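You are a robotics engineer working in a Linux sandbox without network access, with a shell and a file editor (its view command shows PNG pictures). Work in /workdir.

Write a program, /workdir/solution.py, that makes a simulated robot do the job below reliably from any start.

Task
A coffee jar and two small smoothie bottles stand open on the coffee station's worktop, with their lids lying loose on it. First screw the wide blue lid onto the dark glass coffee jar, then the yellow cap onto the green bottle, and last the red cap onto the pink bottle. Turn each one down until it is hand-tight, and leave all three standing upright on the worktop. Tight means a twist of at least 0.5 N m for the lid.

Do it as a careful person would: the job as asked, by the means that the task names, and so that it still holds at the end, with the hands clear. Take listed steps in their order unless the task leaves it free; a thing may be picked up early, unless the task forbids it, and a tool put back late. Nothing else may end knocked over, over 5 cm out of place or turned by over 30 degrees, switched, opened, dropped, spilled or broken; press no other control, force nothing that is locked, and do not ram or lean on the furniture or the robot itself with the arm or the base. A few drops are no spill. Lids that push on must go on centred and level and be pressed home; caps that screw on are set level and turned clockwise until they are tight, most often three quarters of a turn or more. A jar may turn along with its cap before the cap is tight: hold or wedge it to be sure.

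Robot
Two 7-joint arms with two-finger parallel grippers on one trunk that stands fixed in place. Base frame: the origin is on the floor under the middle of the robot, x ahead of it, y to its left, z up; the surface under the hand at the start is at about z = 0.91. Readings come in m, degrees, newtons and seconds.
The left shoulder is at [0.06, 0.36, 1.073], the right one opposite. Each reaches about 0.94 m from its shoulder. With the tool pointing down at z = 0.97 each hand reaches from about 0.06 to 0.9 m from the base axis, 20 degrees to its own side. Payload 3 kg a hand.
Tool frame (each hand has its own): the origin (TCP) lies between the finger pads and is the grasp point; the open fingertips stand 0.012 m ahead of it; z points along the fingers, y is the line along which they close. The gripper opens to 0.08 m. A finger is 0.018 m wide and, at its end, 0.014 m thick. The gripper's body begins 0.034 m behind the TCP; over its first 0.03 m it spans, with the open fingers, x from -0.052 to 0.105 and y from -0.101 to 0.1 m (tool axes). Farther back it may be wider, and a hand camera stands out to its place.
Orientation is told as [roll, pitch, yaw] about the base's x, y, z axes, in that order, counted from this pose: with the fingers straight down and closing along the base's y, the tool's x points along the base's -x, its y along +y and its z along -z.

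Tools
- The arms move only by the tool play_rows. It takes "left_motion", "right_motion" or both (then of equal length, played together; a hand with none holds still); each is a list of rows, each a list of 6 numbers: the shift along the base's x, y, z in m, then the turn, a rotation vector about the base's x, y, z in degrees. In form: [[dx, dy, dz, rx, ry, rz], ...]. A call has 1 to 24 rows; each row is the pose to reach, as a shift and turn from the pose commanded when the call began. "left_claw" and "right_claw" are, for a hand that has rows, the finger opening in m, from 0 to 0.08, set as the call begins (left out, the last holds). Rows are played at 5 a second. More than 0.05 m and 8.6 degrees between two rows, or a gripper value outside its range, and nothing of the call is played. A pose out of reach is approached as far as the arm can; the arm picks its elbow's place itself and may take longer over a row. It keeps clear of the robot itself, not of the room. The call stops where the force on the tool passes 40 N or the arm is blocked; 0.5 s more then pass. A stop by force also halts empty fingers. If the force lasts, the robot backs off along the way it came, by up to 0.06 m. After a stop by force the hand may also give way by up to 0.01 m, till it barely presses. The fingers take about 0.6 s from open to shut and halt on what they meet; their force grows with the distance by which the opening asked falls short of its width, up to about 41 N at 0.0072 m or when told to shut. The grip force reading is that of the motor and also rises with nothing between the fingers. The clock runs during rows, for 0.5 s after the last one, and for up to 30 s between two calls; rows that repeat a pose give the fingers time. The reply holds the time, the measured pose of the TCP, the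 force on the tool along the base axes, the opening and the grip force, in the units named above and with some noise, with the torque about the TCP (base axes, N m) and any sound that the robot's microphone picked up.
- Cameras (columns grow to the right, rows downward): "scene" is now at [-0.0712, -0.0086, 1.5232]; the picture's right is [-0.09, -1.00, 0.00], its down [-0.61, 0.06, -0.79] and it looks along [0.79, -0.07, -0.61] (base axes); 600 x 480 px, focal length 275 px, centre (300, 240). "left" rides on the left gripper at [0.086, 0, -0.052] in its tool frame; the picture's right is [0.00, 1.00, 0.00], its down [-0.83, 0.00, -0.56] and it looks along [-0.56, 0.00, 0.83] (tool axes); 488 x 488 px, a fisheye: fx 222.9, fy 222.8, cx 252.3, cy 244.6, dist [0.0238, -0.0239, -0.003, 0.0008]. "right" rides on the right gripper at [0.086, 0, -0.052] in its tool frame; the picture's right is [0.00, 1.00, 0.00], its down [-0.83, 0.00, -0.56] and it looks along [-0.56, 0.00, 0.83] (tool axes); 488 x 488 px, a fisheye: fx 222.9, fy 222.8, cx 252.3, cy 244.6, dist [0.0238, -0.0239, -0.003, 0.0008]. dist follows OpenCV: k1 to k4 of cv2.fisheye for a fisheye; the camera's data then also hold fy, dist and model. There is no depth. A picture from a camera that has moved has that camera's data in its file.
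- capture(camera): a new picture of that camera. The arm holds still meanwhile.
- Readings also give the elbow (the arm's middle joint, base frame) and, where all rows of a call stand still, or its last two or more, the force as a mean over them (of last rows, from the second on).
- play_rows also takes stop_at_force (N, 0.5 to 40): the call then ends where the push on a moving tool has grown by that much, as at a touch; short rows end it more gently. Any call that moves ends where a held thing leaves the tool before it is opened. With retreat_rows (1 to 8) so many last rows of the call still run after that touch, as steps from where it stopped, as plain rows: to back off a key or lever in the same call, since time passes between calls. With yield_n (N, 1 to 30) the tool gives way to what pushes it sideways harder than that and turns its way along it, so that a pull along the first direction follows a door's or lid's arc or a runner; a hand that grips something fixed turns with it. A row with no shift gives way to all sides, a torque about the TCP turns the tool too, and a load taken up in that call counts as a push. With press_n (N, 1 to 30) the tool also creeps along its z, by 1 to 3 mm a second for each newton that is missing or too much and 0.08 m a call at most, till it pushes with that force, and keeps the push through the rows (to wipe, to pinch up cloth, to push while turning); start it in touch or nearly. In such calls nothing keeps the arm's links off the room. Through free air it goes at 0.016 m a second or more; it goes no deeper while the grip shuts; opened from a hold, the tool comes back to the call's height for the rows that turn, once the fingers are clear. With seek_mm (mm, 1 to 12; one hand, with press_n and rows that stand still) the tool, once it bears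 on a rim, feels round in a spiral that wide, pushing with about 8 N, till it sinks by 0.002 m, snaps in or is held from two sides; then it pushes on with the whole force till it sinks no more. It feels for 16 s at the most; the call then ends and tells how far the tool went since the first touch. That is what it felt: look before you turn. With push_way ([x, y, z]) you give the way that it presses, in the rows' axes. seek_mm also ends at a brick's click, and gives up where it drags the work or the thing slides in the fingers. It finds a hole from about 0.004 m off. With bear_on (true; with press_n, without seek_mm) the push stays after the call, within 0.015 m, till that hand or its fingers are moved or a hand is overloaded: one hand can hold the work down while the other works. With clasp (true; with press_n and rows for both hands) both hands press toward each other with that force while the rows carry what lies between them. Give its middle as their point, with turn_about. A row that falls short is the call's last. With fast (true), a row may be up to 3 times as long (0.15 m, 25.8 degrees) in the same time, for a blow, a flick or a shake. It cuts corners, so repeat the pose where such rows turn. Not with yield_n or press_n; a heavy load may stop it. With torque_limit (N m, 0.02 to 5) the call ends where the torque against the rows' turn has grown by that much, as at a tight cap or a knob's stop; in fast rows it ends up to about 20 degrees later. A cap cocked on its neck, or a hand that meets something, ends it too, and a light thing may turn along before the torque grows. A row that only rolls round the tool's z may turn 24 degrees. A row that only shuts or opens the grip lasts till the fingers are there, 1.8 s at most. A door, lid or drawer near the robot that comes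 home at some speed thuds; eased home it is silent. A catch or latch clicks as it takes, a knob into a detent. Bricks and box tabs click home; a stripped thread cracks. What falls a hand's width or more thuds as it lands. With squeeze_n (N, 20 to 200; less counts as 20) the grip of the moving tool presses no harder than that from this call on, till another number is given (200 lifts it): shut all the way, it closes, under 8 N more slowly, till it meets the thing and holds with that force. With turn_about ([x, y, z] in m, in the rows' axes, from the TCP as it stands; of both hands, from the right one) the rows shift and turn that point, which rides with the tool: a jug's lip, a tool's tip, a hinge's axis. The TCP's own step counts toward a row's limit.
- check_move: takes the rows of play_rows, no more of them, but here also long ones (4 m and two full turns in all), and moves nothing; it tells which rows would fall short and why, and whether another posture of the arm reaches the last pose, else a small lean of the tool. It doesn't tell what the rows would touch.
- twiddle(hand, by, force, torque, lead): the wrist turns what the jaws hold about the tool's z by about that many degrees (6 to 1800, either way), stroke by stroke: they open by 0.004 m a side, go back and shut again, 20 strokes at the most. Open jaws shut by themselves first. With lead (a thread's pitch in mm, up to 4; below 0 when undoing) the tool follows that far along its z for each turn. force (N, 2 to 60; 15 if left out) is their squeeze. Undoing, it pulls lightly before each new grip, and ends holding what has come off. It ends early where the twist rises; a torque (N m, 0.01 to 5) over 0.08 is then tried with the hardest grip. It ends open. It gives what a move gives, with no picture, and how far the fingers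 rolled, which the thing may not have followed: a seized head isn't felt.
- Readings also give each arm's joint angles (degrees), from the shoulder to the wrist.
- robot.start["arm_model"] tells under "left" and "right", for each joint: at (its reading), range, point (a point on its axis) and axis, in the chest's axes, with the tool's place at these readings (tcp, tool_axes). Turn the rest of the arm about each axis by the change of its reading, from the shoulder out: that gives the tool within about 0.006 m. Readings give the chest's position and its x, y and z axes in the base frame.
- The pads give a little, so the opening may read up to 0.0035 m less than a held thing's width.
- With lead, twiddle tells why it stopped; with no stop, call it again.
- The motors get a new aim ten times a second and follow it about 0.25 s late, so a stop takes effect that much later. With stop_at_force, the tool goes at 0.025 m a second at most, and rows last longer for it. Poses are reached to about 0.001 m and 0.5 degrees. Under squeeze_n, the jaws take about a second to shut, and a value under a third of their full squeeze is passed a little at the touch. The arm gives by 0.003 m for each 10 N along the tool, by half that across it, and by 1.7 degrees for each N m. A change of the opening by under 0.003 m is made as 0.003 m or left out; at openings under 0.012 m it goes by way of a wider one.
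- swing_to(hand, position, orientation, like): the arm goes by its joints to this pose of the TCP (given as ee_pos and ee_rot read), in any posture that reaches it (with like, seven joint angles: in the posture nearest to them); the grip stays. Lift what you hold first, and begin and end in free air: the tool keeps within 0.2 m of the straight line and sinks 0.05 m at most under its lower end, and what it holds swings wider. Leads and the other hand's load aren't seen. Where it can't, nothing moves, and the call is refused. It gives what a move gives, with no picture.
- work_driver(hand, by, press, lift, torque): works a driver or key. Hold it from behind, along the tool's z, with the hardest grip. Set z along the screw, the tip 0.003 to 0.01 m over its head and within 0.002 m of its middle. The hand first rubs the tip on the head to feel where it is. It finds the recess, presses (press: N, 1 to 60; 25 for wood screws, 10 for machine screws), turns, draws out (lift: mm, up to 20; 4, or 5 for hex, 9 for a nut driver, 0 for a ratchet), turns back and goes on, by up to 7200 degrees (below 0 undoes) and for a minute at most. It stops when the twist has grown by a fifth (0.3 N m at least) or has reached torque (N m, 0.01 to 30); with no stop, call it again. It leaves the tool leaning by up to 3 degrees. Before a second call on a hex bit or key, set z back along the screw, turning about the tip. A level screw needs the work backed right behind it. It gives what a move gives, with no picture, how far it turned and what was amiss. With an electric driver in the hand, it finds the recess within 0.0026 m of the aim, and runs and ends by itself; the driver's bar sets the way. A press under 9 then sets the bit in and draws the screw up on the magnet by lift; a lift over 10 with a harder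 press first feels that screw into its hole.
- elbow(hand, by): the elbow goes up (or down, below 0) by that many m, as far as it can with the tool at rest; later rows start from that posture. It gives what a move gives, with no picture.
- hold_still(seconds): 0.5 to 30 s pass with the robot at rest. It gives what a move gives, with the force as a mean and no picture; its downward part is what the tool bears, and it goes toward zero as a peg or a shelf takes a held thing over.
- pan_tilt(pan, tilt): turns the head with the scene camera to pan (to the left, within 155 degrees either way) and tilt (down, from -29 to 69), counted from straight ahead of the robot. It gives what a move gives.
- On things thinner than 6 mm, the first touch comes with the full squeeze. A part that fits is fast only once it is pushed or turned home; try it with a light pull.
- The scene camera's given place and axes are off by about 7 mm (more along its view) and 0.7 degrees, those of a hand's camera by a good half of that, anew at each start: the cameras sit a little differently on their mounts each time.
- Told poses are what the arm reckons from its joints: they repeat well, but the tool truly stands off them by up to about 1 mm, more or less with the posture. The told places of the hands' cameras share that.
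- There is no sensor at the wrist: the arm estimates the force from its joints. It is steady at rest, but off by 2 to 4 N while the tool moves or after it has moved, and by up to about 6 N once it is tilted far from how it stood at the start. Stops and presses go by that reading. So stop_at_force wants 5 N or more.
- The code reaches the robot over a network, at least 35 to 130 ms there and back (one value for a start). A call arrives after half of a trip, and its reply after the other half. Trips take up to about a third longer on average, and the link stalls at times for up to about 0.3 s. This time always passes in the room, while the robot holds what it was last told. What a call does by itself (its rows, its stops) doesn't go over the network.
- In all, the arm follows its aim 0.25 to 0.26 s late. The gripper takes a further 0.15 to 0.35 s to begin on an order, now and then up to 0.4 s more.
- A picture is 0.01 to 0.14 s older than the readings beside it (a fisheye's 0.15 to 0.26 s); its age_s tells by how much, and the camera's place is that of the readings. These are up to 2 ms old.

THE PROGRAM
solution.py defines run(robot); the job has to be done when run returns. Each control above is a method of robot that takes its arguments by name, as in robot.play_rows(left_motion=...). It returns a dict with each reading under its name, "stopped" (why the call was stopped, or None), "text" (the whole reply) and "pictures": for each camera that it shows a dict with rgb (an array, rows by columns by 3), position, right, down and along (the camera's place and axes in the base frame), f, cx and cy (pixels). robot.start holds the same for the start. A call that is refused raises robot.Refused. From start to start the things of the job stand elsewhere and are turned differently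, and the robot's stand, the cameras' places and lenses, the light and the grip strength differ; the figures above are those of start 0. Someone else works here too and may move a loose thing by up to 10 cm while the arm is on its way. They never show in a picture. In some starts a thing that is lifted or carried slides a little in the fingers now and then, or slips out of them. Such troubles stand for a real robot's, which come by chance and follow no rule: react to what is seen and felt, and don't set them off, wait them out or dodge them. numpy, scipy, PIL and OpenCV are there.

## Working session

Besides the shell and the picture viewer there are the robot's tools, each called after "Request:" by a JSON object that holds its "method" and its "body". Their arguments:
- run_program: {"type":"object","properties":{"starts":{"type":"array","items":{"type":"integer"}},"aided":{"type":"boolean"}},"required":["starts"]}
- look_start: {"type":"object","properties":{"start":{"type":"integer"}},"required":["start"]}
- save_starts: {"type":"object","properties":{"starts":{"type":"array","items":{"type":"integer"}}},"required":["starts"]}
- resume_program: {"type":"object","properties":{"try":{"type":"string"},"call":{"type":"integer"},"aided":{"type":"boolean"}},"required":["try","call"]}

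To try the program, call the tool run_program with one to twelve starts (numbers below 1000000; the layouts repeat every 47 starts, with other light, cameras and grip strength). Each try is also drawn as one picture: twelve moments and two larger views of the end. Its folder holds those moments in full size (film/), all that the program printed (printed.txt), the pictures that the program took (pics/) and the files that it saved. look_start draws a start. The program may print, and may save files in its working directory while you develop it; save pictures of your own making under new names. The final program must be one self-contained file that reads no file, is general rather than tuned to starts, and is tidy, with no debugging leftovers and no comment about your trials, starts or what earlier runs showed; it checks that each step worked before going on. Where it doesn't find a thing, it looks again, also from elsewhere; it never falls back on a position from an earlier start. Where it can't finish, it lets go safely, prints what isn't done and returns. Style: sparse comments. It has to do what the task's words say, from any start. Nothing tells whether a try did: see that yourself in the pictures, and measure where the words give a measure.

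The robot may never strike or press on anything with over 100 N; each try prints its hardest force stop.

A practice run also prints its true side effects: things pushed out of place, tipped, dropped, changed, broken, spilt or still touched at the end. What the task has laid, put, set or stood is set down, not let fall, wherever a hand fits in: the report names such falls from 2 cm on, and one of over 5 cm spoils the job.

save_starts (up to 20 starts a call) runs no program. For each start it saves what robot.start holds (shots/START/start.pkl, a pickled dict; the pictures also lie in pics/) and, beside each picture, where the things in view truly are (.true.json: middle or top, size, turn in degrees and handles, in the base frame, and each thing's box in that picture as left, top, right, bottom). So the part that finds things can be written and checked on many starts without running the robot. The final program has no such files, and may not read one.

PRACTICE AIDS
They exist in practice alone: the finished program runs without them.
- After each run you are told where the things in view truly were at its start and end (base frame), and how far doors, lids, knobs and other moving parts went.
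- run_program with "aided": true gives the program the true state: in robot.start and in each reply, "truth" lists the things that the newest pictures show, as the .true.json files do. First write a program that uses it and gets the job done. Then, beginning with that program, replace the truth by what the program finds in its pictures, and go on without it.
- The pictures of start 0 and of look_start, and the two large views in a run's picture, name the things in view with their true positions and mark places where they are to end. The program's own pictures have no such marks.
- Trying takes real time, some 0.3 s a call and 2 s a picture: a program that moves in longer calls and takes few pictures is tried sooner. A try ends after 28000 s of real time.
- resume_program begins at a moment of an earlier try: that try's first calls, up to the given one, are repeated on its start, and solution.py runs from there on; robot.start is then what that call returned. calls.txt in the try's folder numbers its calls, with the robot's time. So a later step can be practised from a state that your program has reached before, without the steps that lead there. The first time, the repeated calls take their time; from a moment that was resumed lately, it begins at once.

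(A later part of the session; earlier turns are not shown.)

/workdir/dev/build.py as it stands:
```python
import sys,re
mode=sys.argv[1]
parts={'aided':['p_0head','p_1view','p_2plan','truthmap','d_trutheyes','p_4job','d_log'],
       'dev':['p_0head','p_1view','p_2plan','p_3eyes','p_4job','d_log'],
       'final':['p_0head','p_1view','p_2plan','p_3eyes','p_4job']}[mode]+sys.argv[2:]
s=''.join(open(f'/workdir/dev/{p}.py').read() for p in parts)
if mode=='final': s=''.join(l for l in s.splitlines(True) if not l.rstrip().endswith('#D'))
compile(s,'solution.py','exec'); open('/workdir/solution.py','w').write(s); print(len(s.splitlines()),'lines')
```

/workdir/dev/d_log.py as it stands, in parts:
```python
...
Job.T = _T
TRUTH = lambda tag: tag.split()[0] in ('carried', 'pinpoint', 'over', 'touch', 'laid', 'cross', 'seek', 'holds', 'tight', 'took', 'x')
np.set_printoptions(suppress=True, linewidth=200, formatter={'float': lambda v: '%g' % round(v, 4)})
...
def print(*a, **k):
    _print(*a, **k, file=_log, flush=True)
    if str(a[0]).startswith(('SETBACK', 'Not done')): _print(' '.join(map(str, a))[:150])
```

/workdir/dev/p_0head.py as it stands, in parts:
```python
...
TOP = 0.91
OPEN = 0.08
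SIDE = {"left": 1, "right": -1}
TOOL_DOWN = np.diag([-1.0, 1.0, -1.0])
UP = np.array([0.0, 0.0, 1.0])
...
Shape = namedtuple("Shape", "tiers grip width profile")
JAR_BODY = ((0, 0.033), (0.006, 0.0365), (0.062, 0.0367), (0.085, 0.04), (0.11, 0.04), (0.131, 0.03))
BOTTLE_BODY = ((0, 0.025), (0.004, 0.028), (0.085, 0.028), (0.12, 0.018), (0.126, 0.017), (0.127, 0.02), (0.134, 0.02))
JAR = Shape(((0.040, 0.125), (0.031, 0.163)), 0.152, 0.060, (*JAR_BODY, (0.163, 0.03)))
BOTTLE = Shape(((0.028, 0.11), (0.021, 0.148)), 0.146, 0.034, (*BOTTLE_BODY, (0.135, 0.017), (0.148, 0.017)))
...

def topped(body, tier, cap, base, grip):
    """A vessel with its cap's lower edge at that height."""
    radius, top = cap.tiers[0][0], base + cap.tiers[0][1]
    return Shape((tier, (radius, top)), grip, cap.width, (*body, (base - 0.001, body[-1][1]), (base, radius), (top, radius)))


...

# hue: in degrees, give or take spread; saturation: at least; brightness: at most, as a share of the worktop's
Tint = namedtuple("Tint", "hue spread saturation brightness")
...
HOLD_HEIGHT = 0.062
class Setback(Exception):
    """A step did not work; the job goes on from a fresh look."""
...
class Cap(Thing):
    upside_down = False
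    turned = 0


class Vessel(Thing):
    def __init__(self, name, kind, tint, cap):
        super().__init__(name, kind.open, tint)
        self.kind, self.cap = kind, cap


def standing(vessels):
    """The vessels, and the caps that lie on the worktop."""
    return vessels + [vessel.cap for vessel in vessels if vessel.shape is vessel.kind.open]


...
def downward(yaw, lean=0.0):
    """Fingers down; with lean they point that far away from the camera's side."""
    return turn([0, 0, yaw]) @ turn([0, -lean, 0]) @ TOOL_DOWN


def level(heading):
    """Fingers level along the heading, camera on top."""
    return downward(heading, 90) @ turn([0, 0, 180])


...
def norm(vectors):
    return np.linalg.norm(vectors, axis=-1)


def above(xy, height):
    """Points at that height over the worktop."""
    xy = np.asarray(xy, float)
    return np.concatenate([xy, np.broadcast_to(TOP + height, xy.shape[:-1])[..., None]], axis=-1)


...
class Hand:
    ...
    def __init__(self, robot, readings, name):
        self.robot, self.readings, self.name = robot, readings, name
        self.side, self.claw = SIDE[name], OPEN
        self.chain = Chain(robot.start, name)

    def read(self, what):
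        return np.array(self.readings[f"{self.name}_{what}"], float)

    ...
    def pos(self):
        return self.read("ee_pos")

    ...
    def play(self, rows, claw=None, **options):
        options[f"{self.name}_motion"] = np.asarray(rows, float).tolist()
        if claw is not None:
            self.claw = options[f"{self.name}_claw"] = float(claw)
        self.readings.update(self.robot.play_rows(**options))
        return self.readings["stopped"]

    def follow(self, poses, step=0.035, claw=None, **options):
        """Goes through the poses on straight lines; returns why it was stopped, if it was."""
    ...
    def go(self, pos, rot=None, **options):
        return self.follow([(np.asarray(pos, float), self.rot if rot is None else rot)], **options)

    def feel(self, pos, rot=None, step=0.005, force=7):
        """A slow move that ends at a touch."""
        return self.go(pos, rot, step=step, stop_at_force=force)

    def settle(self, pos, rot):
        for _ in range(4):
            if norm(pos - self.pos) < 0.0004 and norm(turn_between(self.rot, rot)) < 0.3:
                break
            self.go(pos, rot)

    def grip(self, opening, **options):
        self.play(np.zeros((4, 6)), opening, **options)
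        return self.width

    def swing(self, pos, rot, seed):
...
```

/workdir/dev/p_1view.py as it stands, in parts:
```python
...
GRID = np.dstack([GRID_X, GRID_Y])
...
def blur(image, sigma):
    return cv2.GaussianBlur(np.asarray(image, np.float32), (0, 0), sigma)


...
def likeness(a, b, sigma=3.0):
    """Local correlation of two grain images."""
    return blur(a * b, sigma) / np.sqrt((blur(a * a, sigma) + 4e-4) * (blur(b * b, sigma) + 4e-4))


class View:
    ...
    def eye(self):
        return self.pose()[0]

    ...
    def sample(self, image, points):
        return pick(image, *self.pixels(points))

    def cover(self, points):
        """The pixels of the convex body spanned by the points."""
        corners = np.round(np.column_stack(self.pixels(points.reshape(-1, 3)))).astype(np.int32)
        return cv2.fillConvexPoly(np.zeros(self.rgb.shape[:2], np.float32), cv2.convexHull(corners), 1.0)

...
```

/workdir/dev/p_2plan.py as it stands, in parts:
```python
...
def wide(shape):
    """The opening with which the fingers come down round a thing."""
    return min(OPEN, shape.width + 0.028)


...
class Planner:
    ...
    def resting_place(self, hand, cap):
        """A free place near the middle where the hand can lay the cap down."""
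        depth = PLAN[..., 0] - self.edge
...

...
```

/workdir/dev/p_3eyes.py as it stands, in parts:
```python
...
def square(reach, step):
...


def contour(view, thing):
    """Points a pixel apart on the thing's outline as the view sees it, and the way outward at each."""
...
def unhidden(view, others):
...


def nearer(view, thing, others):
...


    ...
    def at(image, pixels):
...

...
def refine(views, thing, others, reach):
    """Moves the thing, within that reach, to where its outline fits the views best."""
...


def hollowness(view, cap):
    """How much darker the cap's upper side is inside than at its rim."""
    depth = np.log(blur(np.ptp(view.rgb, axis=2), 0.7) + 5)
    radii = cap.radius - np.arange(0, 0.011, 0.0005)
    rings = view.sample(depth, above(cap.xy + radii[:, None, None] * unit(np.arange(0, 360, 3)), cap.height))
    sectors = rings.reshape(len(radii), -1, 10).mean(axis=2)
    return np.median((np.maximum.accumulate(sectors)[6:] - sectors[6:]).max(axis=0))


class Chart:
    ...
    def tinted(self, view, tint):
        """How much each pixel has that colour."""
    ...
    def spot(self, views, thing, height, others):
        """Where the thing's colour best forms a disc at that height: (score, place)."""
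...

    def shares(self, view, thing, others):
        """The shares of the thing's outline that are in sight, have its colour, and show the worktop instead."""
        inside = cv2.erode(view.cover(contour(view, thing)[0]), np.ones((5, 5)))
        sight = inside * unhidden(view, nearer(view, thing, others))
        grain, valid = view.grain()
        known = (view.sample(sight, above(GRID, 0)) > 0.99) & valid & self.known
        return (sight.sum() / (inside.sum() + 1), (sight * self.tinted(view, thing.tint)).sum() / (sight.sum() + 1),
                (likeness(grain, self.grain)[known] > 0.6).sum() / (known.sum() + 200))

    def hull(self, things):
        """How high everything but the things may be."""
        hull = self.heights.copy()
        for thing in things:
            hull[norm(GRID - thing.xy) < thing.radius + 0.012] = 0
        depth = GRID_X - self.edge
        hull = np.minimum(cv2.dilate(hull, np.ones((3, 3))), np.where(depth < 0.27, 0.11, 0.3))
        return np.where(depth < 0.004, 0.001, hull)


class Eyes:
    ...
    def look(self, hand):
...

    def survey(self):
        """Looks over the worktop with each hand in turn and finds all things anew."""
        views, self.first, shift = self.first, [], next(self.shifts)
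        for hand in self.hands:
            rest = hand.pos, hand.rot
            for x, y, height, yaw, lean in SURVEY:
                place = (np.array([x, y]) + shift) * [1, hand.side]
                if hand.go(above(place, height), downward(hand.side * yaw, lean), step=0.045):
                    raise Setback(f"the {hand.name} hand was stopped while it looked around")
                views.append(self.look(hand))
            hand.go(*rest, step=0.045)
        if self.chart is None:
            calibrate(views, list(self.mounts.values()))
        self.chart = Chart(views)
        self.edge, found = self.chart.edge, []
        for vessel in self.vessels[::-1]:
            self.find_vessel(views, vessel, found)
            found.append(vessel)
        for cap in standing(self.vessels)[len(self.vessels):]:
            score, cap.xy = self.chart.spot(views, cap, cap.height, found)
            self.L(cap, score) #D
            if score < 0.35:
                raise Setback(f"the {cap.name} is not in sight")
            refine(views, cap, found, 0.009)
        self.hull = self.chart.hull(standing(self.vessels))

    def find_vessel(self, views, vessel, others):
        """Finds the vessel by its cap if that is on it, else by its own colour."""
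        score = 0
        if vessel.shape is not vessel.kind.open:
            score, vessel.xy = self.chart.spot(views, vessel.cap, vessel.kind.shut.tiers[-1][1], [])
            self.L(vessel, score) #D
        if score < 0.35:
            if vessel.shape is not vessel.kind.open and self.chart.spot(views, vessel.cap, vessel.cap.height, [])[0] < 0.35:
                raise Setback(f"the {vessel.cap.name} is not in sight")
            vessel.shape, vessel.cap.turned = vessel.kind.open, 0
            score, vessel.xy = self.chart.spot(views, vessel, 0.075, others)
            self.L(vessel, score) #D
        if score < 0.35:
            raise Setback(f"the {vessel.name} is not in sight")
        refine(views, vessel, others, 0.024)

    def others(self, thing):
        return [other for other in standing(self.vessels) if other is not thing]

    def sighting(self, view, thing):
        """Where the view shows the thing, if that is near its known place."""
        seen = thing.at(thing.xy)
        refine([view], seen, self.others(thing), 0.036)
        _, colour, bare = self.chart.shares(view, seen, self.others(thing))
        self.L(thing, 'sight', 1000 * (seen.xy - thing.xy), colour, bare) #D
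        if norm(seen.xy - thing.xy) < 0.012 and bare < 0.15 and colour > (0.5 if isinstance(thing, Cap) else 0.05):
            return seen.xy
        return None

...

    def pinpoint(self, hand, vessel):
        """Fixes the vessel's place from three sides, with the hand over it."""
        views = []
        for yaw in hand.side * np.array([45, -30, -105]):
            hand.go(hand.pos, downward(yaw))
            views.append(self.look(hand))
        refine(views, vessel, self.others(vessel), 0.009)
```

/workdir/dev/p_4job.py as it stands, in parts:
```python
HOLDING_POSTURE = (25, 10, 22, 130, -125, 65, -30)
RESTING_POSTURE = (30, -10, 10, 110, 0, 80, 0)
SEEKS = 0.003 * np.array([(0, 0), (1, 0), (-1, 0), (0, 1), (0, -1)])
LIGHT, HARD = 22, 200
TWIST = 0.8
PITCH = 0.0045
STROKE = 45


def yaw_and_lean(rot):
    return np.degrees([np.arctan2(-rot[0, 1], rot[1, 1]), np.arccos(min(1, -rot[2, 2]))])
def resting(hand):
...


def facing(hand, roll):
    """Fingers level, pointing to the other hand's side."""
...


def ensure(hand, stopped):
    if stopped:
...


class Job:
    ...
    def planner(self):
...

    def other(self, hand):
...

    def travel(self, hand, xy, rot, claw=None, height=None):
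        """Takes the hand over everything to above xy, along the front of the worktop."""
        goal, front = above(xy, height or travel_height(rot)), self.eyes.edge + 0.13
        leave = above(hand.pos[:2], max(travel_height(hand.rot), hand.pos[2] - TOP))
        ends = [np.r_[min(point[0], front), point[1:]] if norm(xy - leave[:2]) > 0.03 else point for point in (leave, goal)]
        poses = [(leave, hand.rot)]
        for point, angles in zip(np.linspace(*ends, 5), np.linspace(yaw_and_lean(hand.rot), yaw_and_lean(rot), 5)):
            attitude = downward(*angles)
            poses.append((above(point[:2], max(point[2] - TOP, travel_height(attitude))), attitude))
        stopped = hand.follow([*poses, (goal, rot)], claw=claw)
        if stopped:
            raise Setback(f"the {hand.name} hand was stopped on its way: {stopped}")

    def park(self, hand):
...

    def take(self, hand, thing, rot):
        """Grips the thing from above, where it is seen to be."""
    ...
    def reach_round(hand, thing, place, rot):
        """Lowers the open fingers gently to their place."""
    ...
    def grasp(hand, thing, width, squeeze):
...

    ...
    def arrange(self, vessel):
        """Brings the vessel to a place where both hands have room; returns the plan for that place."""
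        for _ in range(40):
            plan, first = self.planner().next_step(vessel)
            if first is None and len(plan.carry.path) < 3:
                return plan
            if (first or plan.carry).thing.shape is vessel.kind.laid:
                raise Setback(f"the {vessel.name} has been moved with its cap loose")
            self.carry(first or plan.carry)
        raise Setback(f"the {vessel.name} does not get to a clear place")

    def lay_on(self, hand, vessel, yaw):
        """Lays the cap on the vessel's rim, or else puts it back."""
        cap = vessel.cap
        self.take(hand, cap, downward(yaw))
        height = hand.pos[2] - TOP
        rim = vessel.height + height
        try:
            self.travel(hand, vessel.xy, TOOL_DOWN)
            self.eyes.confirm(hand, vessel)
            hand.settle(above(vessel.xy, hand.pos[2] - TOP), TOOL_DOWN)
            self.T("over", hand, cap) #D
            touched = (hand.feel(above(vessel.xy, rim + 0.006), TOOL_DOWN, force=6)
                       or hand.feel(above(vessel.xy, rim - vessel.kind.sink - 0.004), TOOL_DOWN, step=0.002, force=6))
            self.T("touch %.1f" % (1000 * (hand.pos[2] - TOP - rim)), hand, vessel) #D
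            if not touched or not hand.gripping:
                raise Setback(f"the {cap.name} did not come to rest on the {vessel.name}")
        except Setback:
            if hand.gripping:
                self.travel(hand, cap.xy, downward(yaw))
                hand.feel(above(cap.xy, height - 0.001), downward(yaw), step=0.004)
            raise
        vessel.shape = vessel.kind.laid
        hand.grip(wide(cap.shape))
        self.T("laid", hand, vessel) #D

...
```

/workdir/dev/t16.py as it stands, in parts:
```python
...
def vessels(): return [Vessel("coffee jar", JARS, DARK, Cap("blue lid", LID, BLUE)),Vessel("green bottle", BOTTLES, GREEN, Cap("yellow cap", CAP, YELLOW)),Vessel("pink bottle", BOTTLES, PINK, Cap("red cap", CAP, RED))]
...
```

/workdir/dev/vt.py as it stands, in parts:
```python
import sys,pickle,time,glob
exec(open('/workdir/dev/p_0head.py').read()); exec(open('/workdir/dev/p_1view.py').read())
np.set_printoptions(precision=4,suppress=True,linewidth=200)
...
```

```bash
cd /workdir && python - <<'E'
s=open('dev/p_0head.py').read()
old=s[s.index('\n\n\ndef topped'):s.index('# hue: in degrees')]
new='''
SHUT_JAR = Shape(((0.040, 0.125), (0.033, 0.167)), 0.159, 0.0652, (*JAR_BODY, (0.14, 0.03), (0.141, 0.033), (0.167, 0.033)))
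SHUT_BOTTLE = Shape(((0.028, 0.11), (0.021, 0.152)), 0.148, 0.0394, (*BOTTLE_BODY, (0.137, 0.0205), (0.152, 0.0205)))

# waist: the opening in the side grip; back: how far before the axis that grip is; sink: from the rim to the thread
Kind = namedtuple("Kind", "open shut waist back sink")
JARS = Kind(JAR, SHUT_JAR, 0.0734, 0.008, 0.0193)
BOTTLES = Kind(BOTTLE, SHUT_BOTTLE, 0.0526, 0.002, 0.0083)

'''
s=s.replace(old,new)
s=s.replace('''    upside_down = False
    turned = 0
''','''    upside_down = False
''')
s=s.replace('''        self.kind, self.cap = kind, cap
''','''        self.kind, self.cap, self.turned, self.tight = kind, cap, 0, False

    @property
    def capped(self):
        return self.shape is self.kind.shut
''')
s=s.replace("for vessel in vessels if vessel.shape is vessel.kind.open]","for vessel in vessels if not vessel.capped]")
s=s.replace("self.side, self.claw = SIDE[name], OPEN","self.side, self.claw, self.load = SIDE[name], OPEN, None")
open('dev/p_0head.py','w').write(s)

s=open('dev/p_3eyes.py').read()
s=s.replace("np.log(blur(np.ptp(view.rgb, axis=2), 0.7) + 5)","np.log(blur(view.rgb.max(axis=2), 0.7) + 5)").replace("depth = np.log(blur(view.rgb.max","light = np.log(blur(view.rgb.max").replace("view.sample(depth, above(cap.xy","view.sample(light, above(cap.xy")
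s=s.replace("np.arange(0, 0.011, 0.0005)","np.arange(0.001, 0.013, 0.0005)").replace("(np.maximum.accumulate(sectors)[6:] - sectors[6:])","(np.maximum.accumulate(sectors) - sectors)[5:]")
old=s[s.index('    def shares('):s.index('    def hull(')]
new='''    def shares(self, view, thing, others):
        """The shares of the thing's silhouette that have its colour, and that show the worktop instead."""
        inside = cv2.erode(view.cover(contour(view, thing)[0]), np.ones((5, 5))) * unhidden(view, nearer(view, thing, others))
        tint = thing.cap.tint if isinstance(thing, Vessel) and thing.capped else thing.tint
        grain, valid = view.grain()
        known = (view.sample(inside, above(GRID, 0)) > 0.99) & valid & self.known
        return ((inside * self.tinted(view, tint)).sum() / (inside.sum() + 1),
                (likeness(grain, self.grain)[known] > 0.6).sum() / (known.sum() + 200))

'''
s=s.replace(old,new)
old=s[s.index('        self.edge, found = self.chart.edge, []'):s.index('    def pinpoint')]
new='''        self.edge, found = self.chart.edge, []
        for vessel in self.vessels[::-1]:
            capped = self.chart.spot(views, vessel.cap, vessel.kind.shut.tiers[-1][1], [])[0] > 0.45
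            vessel.shape = vessel.kind.shut if capped else vessel.kind.open
            if not capped:
                vessel.turned, vessel.tight = 0, False
            self.find(views, vessel, vessel.cap if capped else vessel, vessel.height if capped else 0.075, found)
            found.append(vessel)
        for vessel in self.vessels:
            if not vessel.capped:
                self.find(views, vessel.cap, vessel.cap, vessel.cap.height, found)
        self.hull = self.chart.hull(standing(self.vessels))

    def find(self, views, thing, mark, height, others):
        """Finds the thing by the colour of the mark, which shows at that height."""
        score, thing.xy = self.chart.spot(views, mark, height, others)
        self.L(thing, score) #D
        if score < 0.33:
            raise Setback(f"the {thing.name} is not in sight")
        refine(views, thing, others, 0.009 if isinstance(mark, Cap) else 0.024)

    def others(self, thing):
        return [other for other in standing(self.vessels) if other is not thing]

    def sighting(self, view, thing):
        """The thing as the view shows it, if that is near its known place."""
        seen = thing.at(thing.xy)
        refine([view], seen, self.others(thing), 0.036)
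        colour, bare = self.chart.shares(view, seen, self.others(thing))
        self.L(thing, 'sight', 1000 * (seen.xy - thing.xy), colour, bare, isinstance(thing, Cap) and hollowness(view, seen)) #D
        if norm(seen.xy - thing.xy) < 0.012 and bare < 0.15 and colour > (0.5 if isinstance(thing, Cap) else 0.04):
            return seen
        return None

    def confirm(self, hand, thing):
        """Where the thing is, from one view or if need be a second; no vessel in sight may have gone."""
        for rise in (0, 0.05):
            if rise:
                hand.go(hand.pos + rise * UP)
            view = self.look(hand)
            seen = self.sighting(view, thing)
            gone = [vessel for vessel in self.vessels if vessel is not thing and self.chart.shares(view, vessel, [])[1] > 0.3]
            if seen and not gone:
                if isinstance(thing, Cap) and view.eye[2] > TOP + 0.2:
                    thing.upside_down = hollowness(view, seen) > 0.09
                return seen.xy
        raise Setback(f"the {(gone + [thing])[0].name} is not where it was")

'''
s=s.replace(old,new)
open('dev/p_3eyes.py','w').write(s)

s=open('dev/p_4job.py').read()
s=s.replace('''SEEKS = 0.003 * np.array([(0, 0), (1, 0), (-1, 0), (0, 1), (0, -1)])
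''','')
s=s.replace('''STROKE = 45
''','''STROKE = 45
# A cap in the hand, and the place and grip with which it can be laid down
Load = namedtuple("Load", "cap xy rot")
''')
s=s.replace('''        stopped = hand.follow([*poses, (goal, rot)], claw=claw)
        if stopped:
            raise Setback(f"the {hand.name} hand was stopped on its way: {stopped}")
''','''        ensure(hand, hand.follow([*poses, (goal, rot)], claw=claw))
''')
s=s.replace('''            if (first or plan.carry).thing.shape is vessel.kind.laid:
                raise Setback(f"the {vessel.name} has been moved with its cap loose")
''','')
old=s[s.index('    def lay_on('):]
new='''    def lay_down(self, hand):
        """Lays the cap in the hand on the worktop."""
        cap, xy, rot = hand.load
        self.travel(hand, xy, rot)
        if not hand.feel(above(xy, 0.045), rot, force=9):
            hand.feel(above(xy, cap.shape.grip - 0.001), rot, step=0.003)
        cap.xy, hand.load = xy, None
        hand.grip(wide(cap.shape))

    def take_off(self, vessel):
        """Takes a cap that sits loose, and maybe askew, off its vessel."""
        cap, hand = vessel.cap, max(self.hands, key=lambda hand: hand.side * vessel.xy[1])
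        self.park(self.other(hand))
        self.travel(hand, vessel.xy, TOOL_DOWN, OPEN)
        self.reach_round(hand, cap, above(vessel.xy, vessel.kind.open.tiers[-1][1] + 0.009), TOOL_DOWN)
        self.grasp(hand, cap, cap.shape.width + 0.001, LIGHT)
        hand.load = Load(cap, self.planner().resting_place(hand, cap), TOOL_DOWN)
        vessel.shape = vessel.kind.open
        hand.go(above(vessel.xy, 0.23), step=0.005)
        self.lay_down(hand)

    def turn_over(self, giver):
        """Passes the cap in the hand to the other one, which lays it down the other way up."""
        cap, taker, across = giver.load.cap, self.other(giver), np.array([0, giver.side, 0])
        load = Load(cap, self.planner().resting_place(taker, cap), TOOL_DOWN)
        meeting = above([self.eyes.edge + 0.06, 0], 0.3)
        place, rot = meeting - (2 * cap.shape.grip - cap.height) * across, facing(taker, 90)
        self.travel(giver, (meeting + 0.1 * across)[:2], TOOL_DOWN, height=0.3)
        try:
            ensure(giver, giver.go(meeting, facing(giver, 0)))
            giver.settle(meeting, facing(giver, 0))
            ensure(taker, taker.follow([(place - 0.2 * across, TOOL_DOWN), (place - 0.05 * across, rot)], claw=OPEN))
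            ensure(taker, taker.feel(place, rot, force=9))
            taker.settle(place, rot)
            self.grasp(taker, cap, cap.shape.width, LIGHT)
            giver.load, taker.load = None, load
        finally:
            for hand in (giver, taker) if taker.load else (taker, giver):
                away = np.array([0, 0.06 * hand.side, 0])
                if not hand.load:
                    hand.grip(OPEN)
                hand.follow([(hand.pos + away, hand.rot), (hand.pos + 2 * away, TOOL_DOWN)])
                if not hand.load:
                    self.park(hand)
        self.lay_down(taker)

    def seat(self, hand, vessel, rim):
        """Tries the likeliest places over the rim, till the cap in the hand sinks onto the thread."""
        sink, offsets = vessel.kind.sink, square(0.005, 0.0002)[:, :2]
        chance = prior = np.exp(-0.5 * norm(offsets / [0.0013, 0.001]) ** 2)
        hand.feel(above(vessel.xy, rim + 0.01), TOOL_DOWN, force=6)
        for hop in range(36):
            xy, over = vessel.xy + offsets[chance.argmax()], max(rim, hand.pos[2] - TOP) + (0.008 if hop == 1 else 0.0025)
            hand.go(above(hand.pos[:2], over), TOOL_DOWN)
            hand.settle(above(xy, over), TOOL_DOWN)
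            touched = hand.gripping and hand.feel(above(xy, rim - sink - 0.005), TOOL_DOWN, step=0.0015, force=6)
            height = hand.pos[2] - TOP
            self.T("hop %s %.1f" % ((hand.pos[:2] - vessel.xy) * 1000, 1000 * (height - rim)), hand, vessel) #D
            if not (touched and hand.gripping):
                break
            if height < rim - 0.6 * sink:
                return
            if height > rim + 0.002:
                rim, chance = height, prior
            chance = chance * (1 - 0.97 * np.exp(-(norm(vessel.xy + offsets - hand.pos[:2]) / 0.001) ** 4))
        raise Setback(f"the {vessel.cap.name} did not go onto the {vessel.name}")

    def set_on(self, hand, vessel, rot):
        """Fetches the cap and sets it on the vessel's thread."""
        cap = vessel.cap
        self.take(hand, cap, rot)
        hand.load, rim = Load(cap, cap.xy, rot), vessel.height + hand.pos[2] - TOP
        if cap.upside_down:
            self.turn_over(hand)
            raise Setback(f"the {cap.name} lay upside down")
        self.travel(hand, vessel.xy, TOOL_DOWN)
        self.eyes.confirm(hand, vessel)
        self.T("over", hand, cap) #D
        self.seat(hand, vessel, rim)
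        vessel.shape, hand.load = vessel.kind.shut, None
        hand.grip(wide(cap.shape))
        self.T("laid", hand, vessel) #D

    def hold(self, hand, vessel):
        """Grips the vessel from the front."""
        rot, front = level(0), np.array([self.eyes.edge - 0.06, vessel.xy[1]])
        place = above(vessel.xy - [vessel.kind.back, 0], HOLD_HEIGHT)
        ensure(hand, hand.swing(above(front, 0.3), rot, HOLDING_POSTURE) or hand.go(above(front, 0.18), rot, claw=OPEN))
        self.eyes.confirm(hand, vessel)
        ensure(hand, hand.follow([(above(front, 0.09), rot), (above(front, HOLD_HEIGHT + 0.002), rot)])
               or hand.feel(place - [0.06, 0, -0.002], rot, force=9))
        hand.settle(place - [0.06, 0, 0], rot)
        ensure(hand, hand.feel(place, rot, step=0.004, force=8))
        hand.settle(place, rot)
        self.grasp(hand, vessel, vessel.kind.waist, HARD)
        self.T("holds", hand, vessel) #D

    def let_go(self, hand):
        """Takes the holding hand back and up."""
        hand.grip(OPEN)
        front = np.array([self.eyes.edge - 0.06, hand.pos[1]])
        ensure(hand, hand.feel(np.r_[front, hand.pos[2] + 0.001], level(0), force=10) or hand.go(above(front, 0.18), level(0)))

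    def stroke(self, turner, holder, vessel):
        """Turns the cap on by a quarter turn at most; returns the twist that the holding hand felt at the end."""
        cap, rest, twist, angle, firm = vessel.cap, holder.read("ft_torque")[2], 0, 0, 0
        turner.play([[0, 0, -0.0008, 0, 0, 0]])
        while twist < TWIST and firm < 24 and angle < 2 * STROKE + (10 if firm else 0):
            step = 9 if twist < 0.2 else 3
            ensure(turner, turner.play([[0, 0, -PITCH * part / 360, 0, 0, -part] for part in (step / 2, step)]))
            twist = rest - holder.read("ft_torque")[2]
            angle, firm = angle + step, firm + step if twist > 0.6 else 0
            vessel.turned += step
            self.L("%d:%.2f" % (vessel.turned, twist)) #D
        loaded = holder.read("ft_torque")[2]
        turner.grip(wide(cap.shape))
        self.T("stroke drop %.2f" % (holder.read("ft_torque")[2] - loaded), turner, cap) #D
        return holder.read("ft_torque")[2] - loaded

    def tighten(self, turner, holder, vessel):
        """Turns the cap stroke by stroke till it is tight."""
        cap, height = vessel.cap, vessel.shape.grip + 0.003
        self.travel(turner, vessel.xy, downward(STROKE), wide(cap.shape))
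        self.reach_round(turner, cap, above(vessel.xy, height), downward(STROKE))
        while vessel.turned < 720:
            turner.settle(above(vessel.xy, height - PITCH * min(vessel.turned, 360) / 360), downward(STROKE))
            self.grasp(turner, cap, cap.shape.width, HARD)
            if self.stroke(turner, holder, vessel) > 0.6:
                break
        self.T("tight %.0f" % vessel.turned, turner, cap) #D
        if vessel.turned <= 2 * STROKE + 10:
            self.grasp(turner, cap, cap.shape.width, HARD)
            turner.go(turner.pos, downward(STROKE))
        vessel.tight = 2 * STROKE + 10 < vessel.turned < 720
        if not vessel.tight:
            vessel.turned = 0
            raise Setback(f"the {cap.name} does not run on its thread")

    def close(self, vessel):
        if vessel.capped and vessel.turned < 2 * STROKE:
            self.take_off(vessel)
        plan = self.arrange(vessel)
        turner, holder = plan.turner, plan.holder
        self.park(holder)
        self.travel(turner, vessel.xy, downward(STROKE * turner.side), OPEN)
        vessel.xy = self.eyes.confirm(turner, vessel)
        self.eyes.pinpoint(turner, vessel)
        self.T("pinpoint %s" % (1000 * vessel.xy).round(1), turner, vessel) #D
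        if not vessel.capped:
            self.set_on(turner, vessel, downward(plan.yaw))
        self.park(turner)
        self.hold(holder, vessel)
        self.tighten(turner, holder, vessel)
        self.park(turner)
        self.let_go(holder)
        self.eyes.confirm(holder, vessel)
        self.withdraw()

    def withdraw(self):
        """Lays down or lets go what the hands have and takes them to their resting places, the upper one first."""
        for hand in sorted(self.hands, key=lambda hand: hand.rot[2, 2]):
            if hand.rot[2, 2] > -0.5:
                if hand.pos[2] < TOP + 0.15:
                    self.let_go(hand)
                hand.go(above(hand.pos[:2], 0.3), level(0))
                ensure(hand, hand.swing(resting(hand), TOOL_DOWN, RESTING_POSTURE))
            elif hand.load and hand.gripping:
                self.lay_down(hand)
            elif hand.claw == 0:
                hand.grip(min(OPEN, hand.width + 0.02))
            hand.load = None
            self.park(hand)

    def left(self):
        return [vessel for vessel in self.vessels if not vessel.tight]


def run(robot):
    job, known, setbacks = Job(robot), False, 0
    while (job.left() or not known) and setbacks < 8:
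        try:
            if not known:
                job.withdraw()
                job.eyes.survey()
                known = True
            else:
                job.close(job.left()[0])
        except (Setback, robot.Refused) as setback:
            print("SETBACK", setback)
            known, setbacks = False, setbacks + 1
    if job.left():
        job.withdraw()
        print("Not done:", ", ".join(f"the {vessel.cap.name} on the {vessel.name}" for vessel in job.left()))
'''
s=s.replace(old,new)
open('dev/p_4job.py','w').write(s)
s=open('dev/d_log.py').read()
s=s.replace("'over', 'touch', 'laid', 'cross', 'seek',","'over', 'laid',")
open('dev/d_log.py','w').write(s)
E
python dev/build.py dev
```

```text
1221 lines
```

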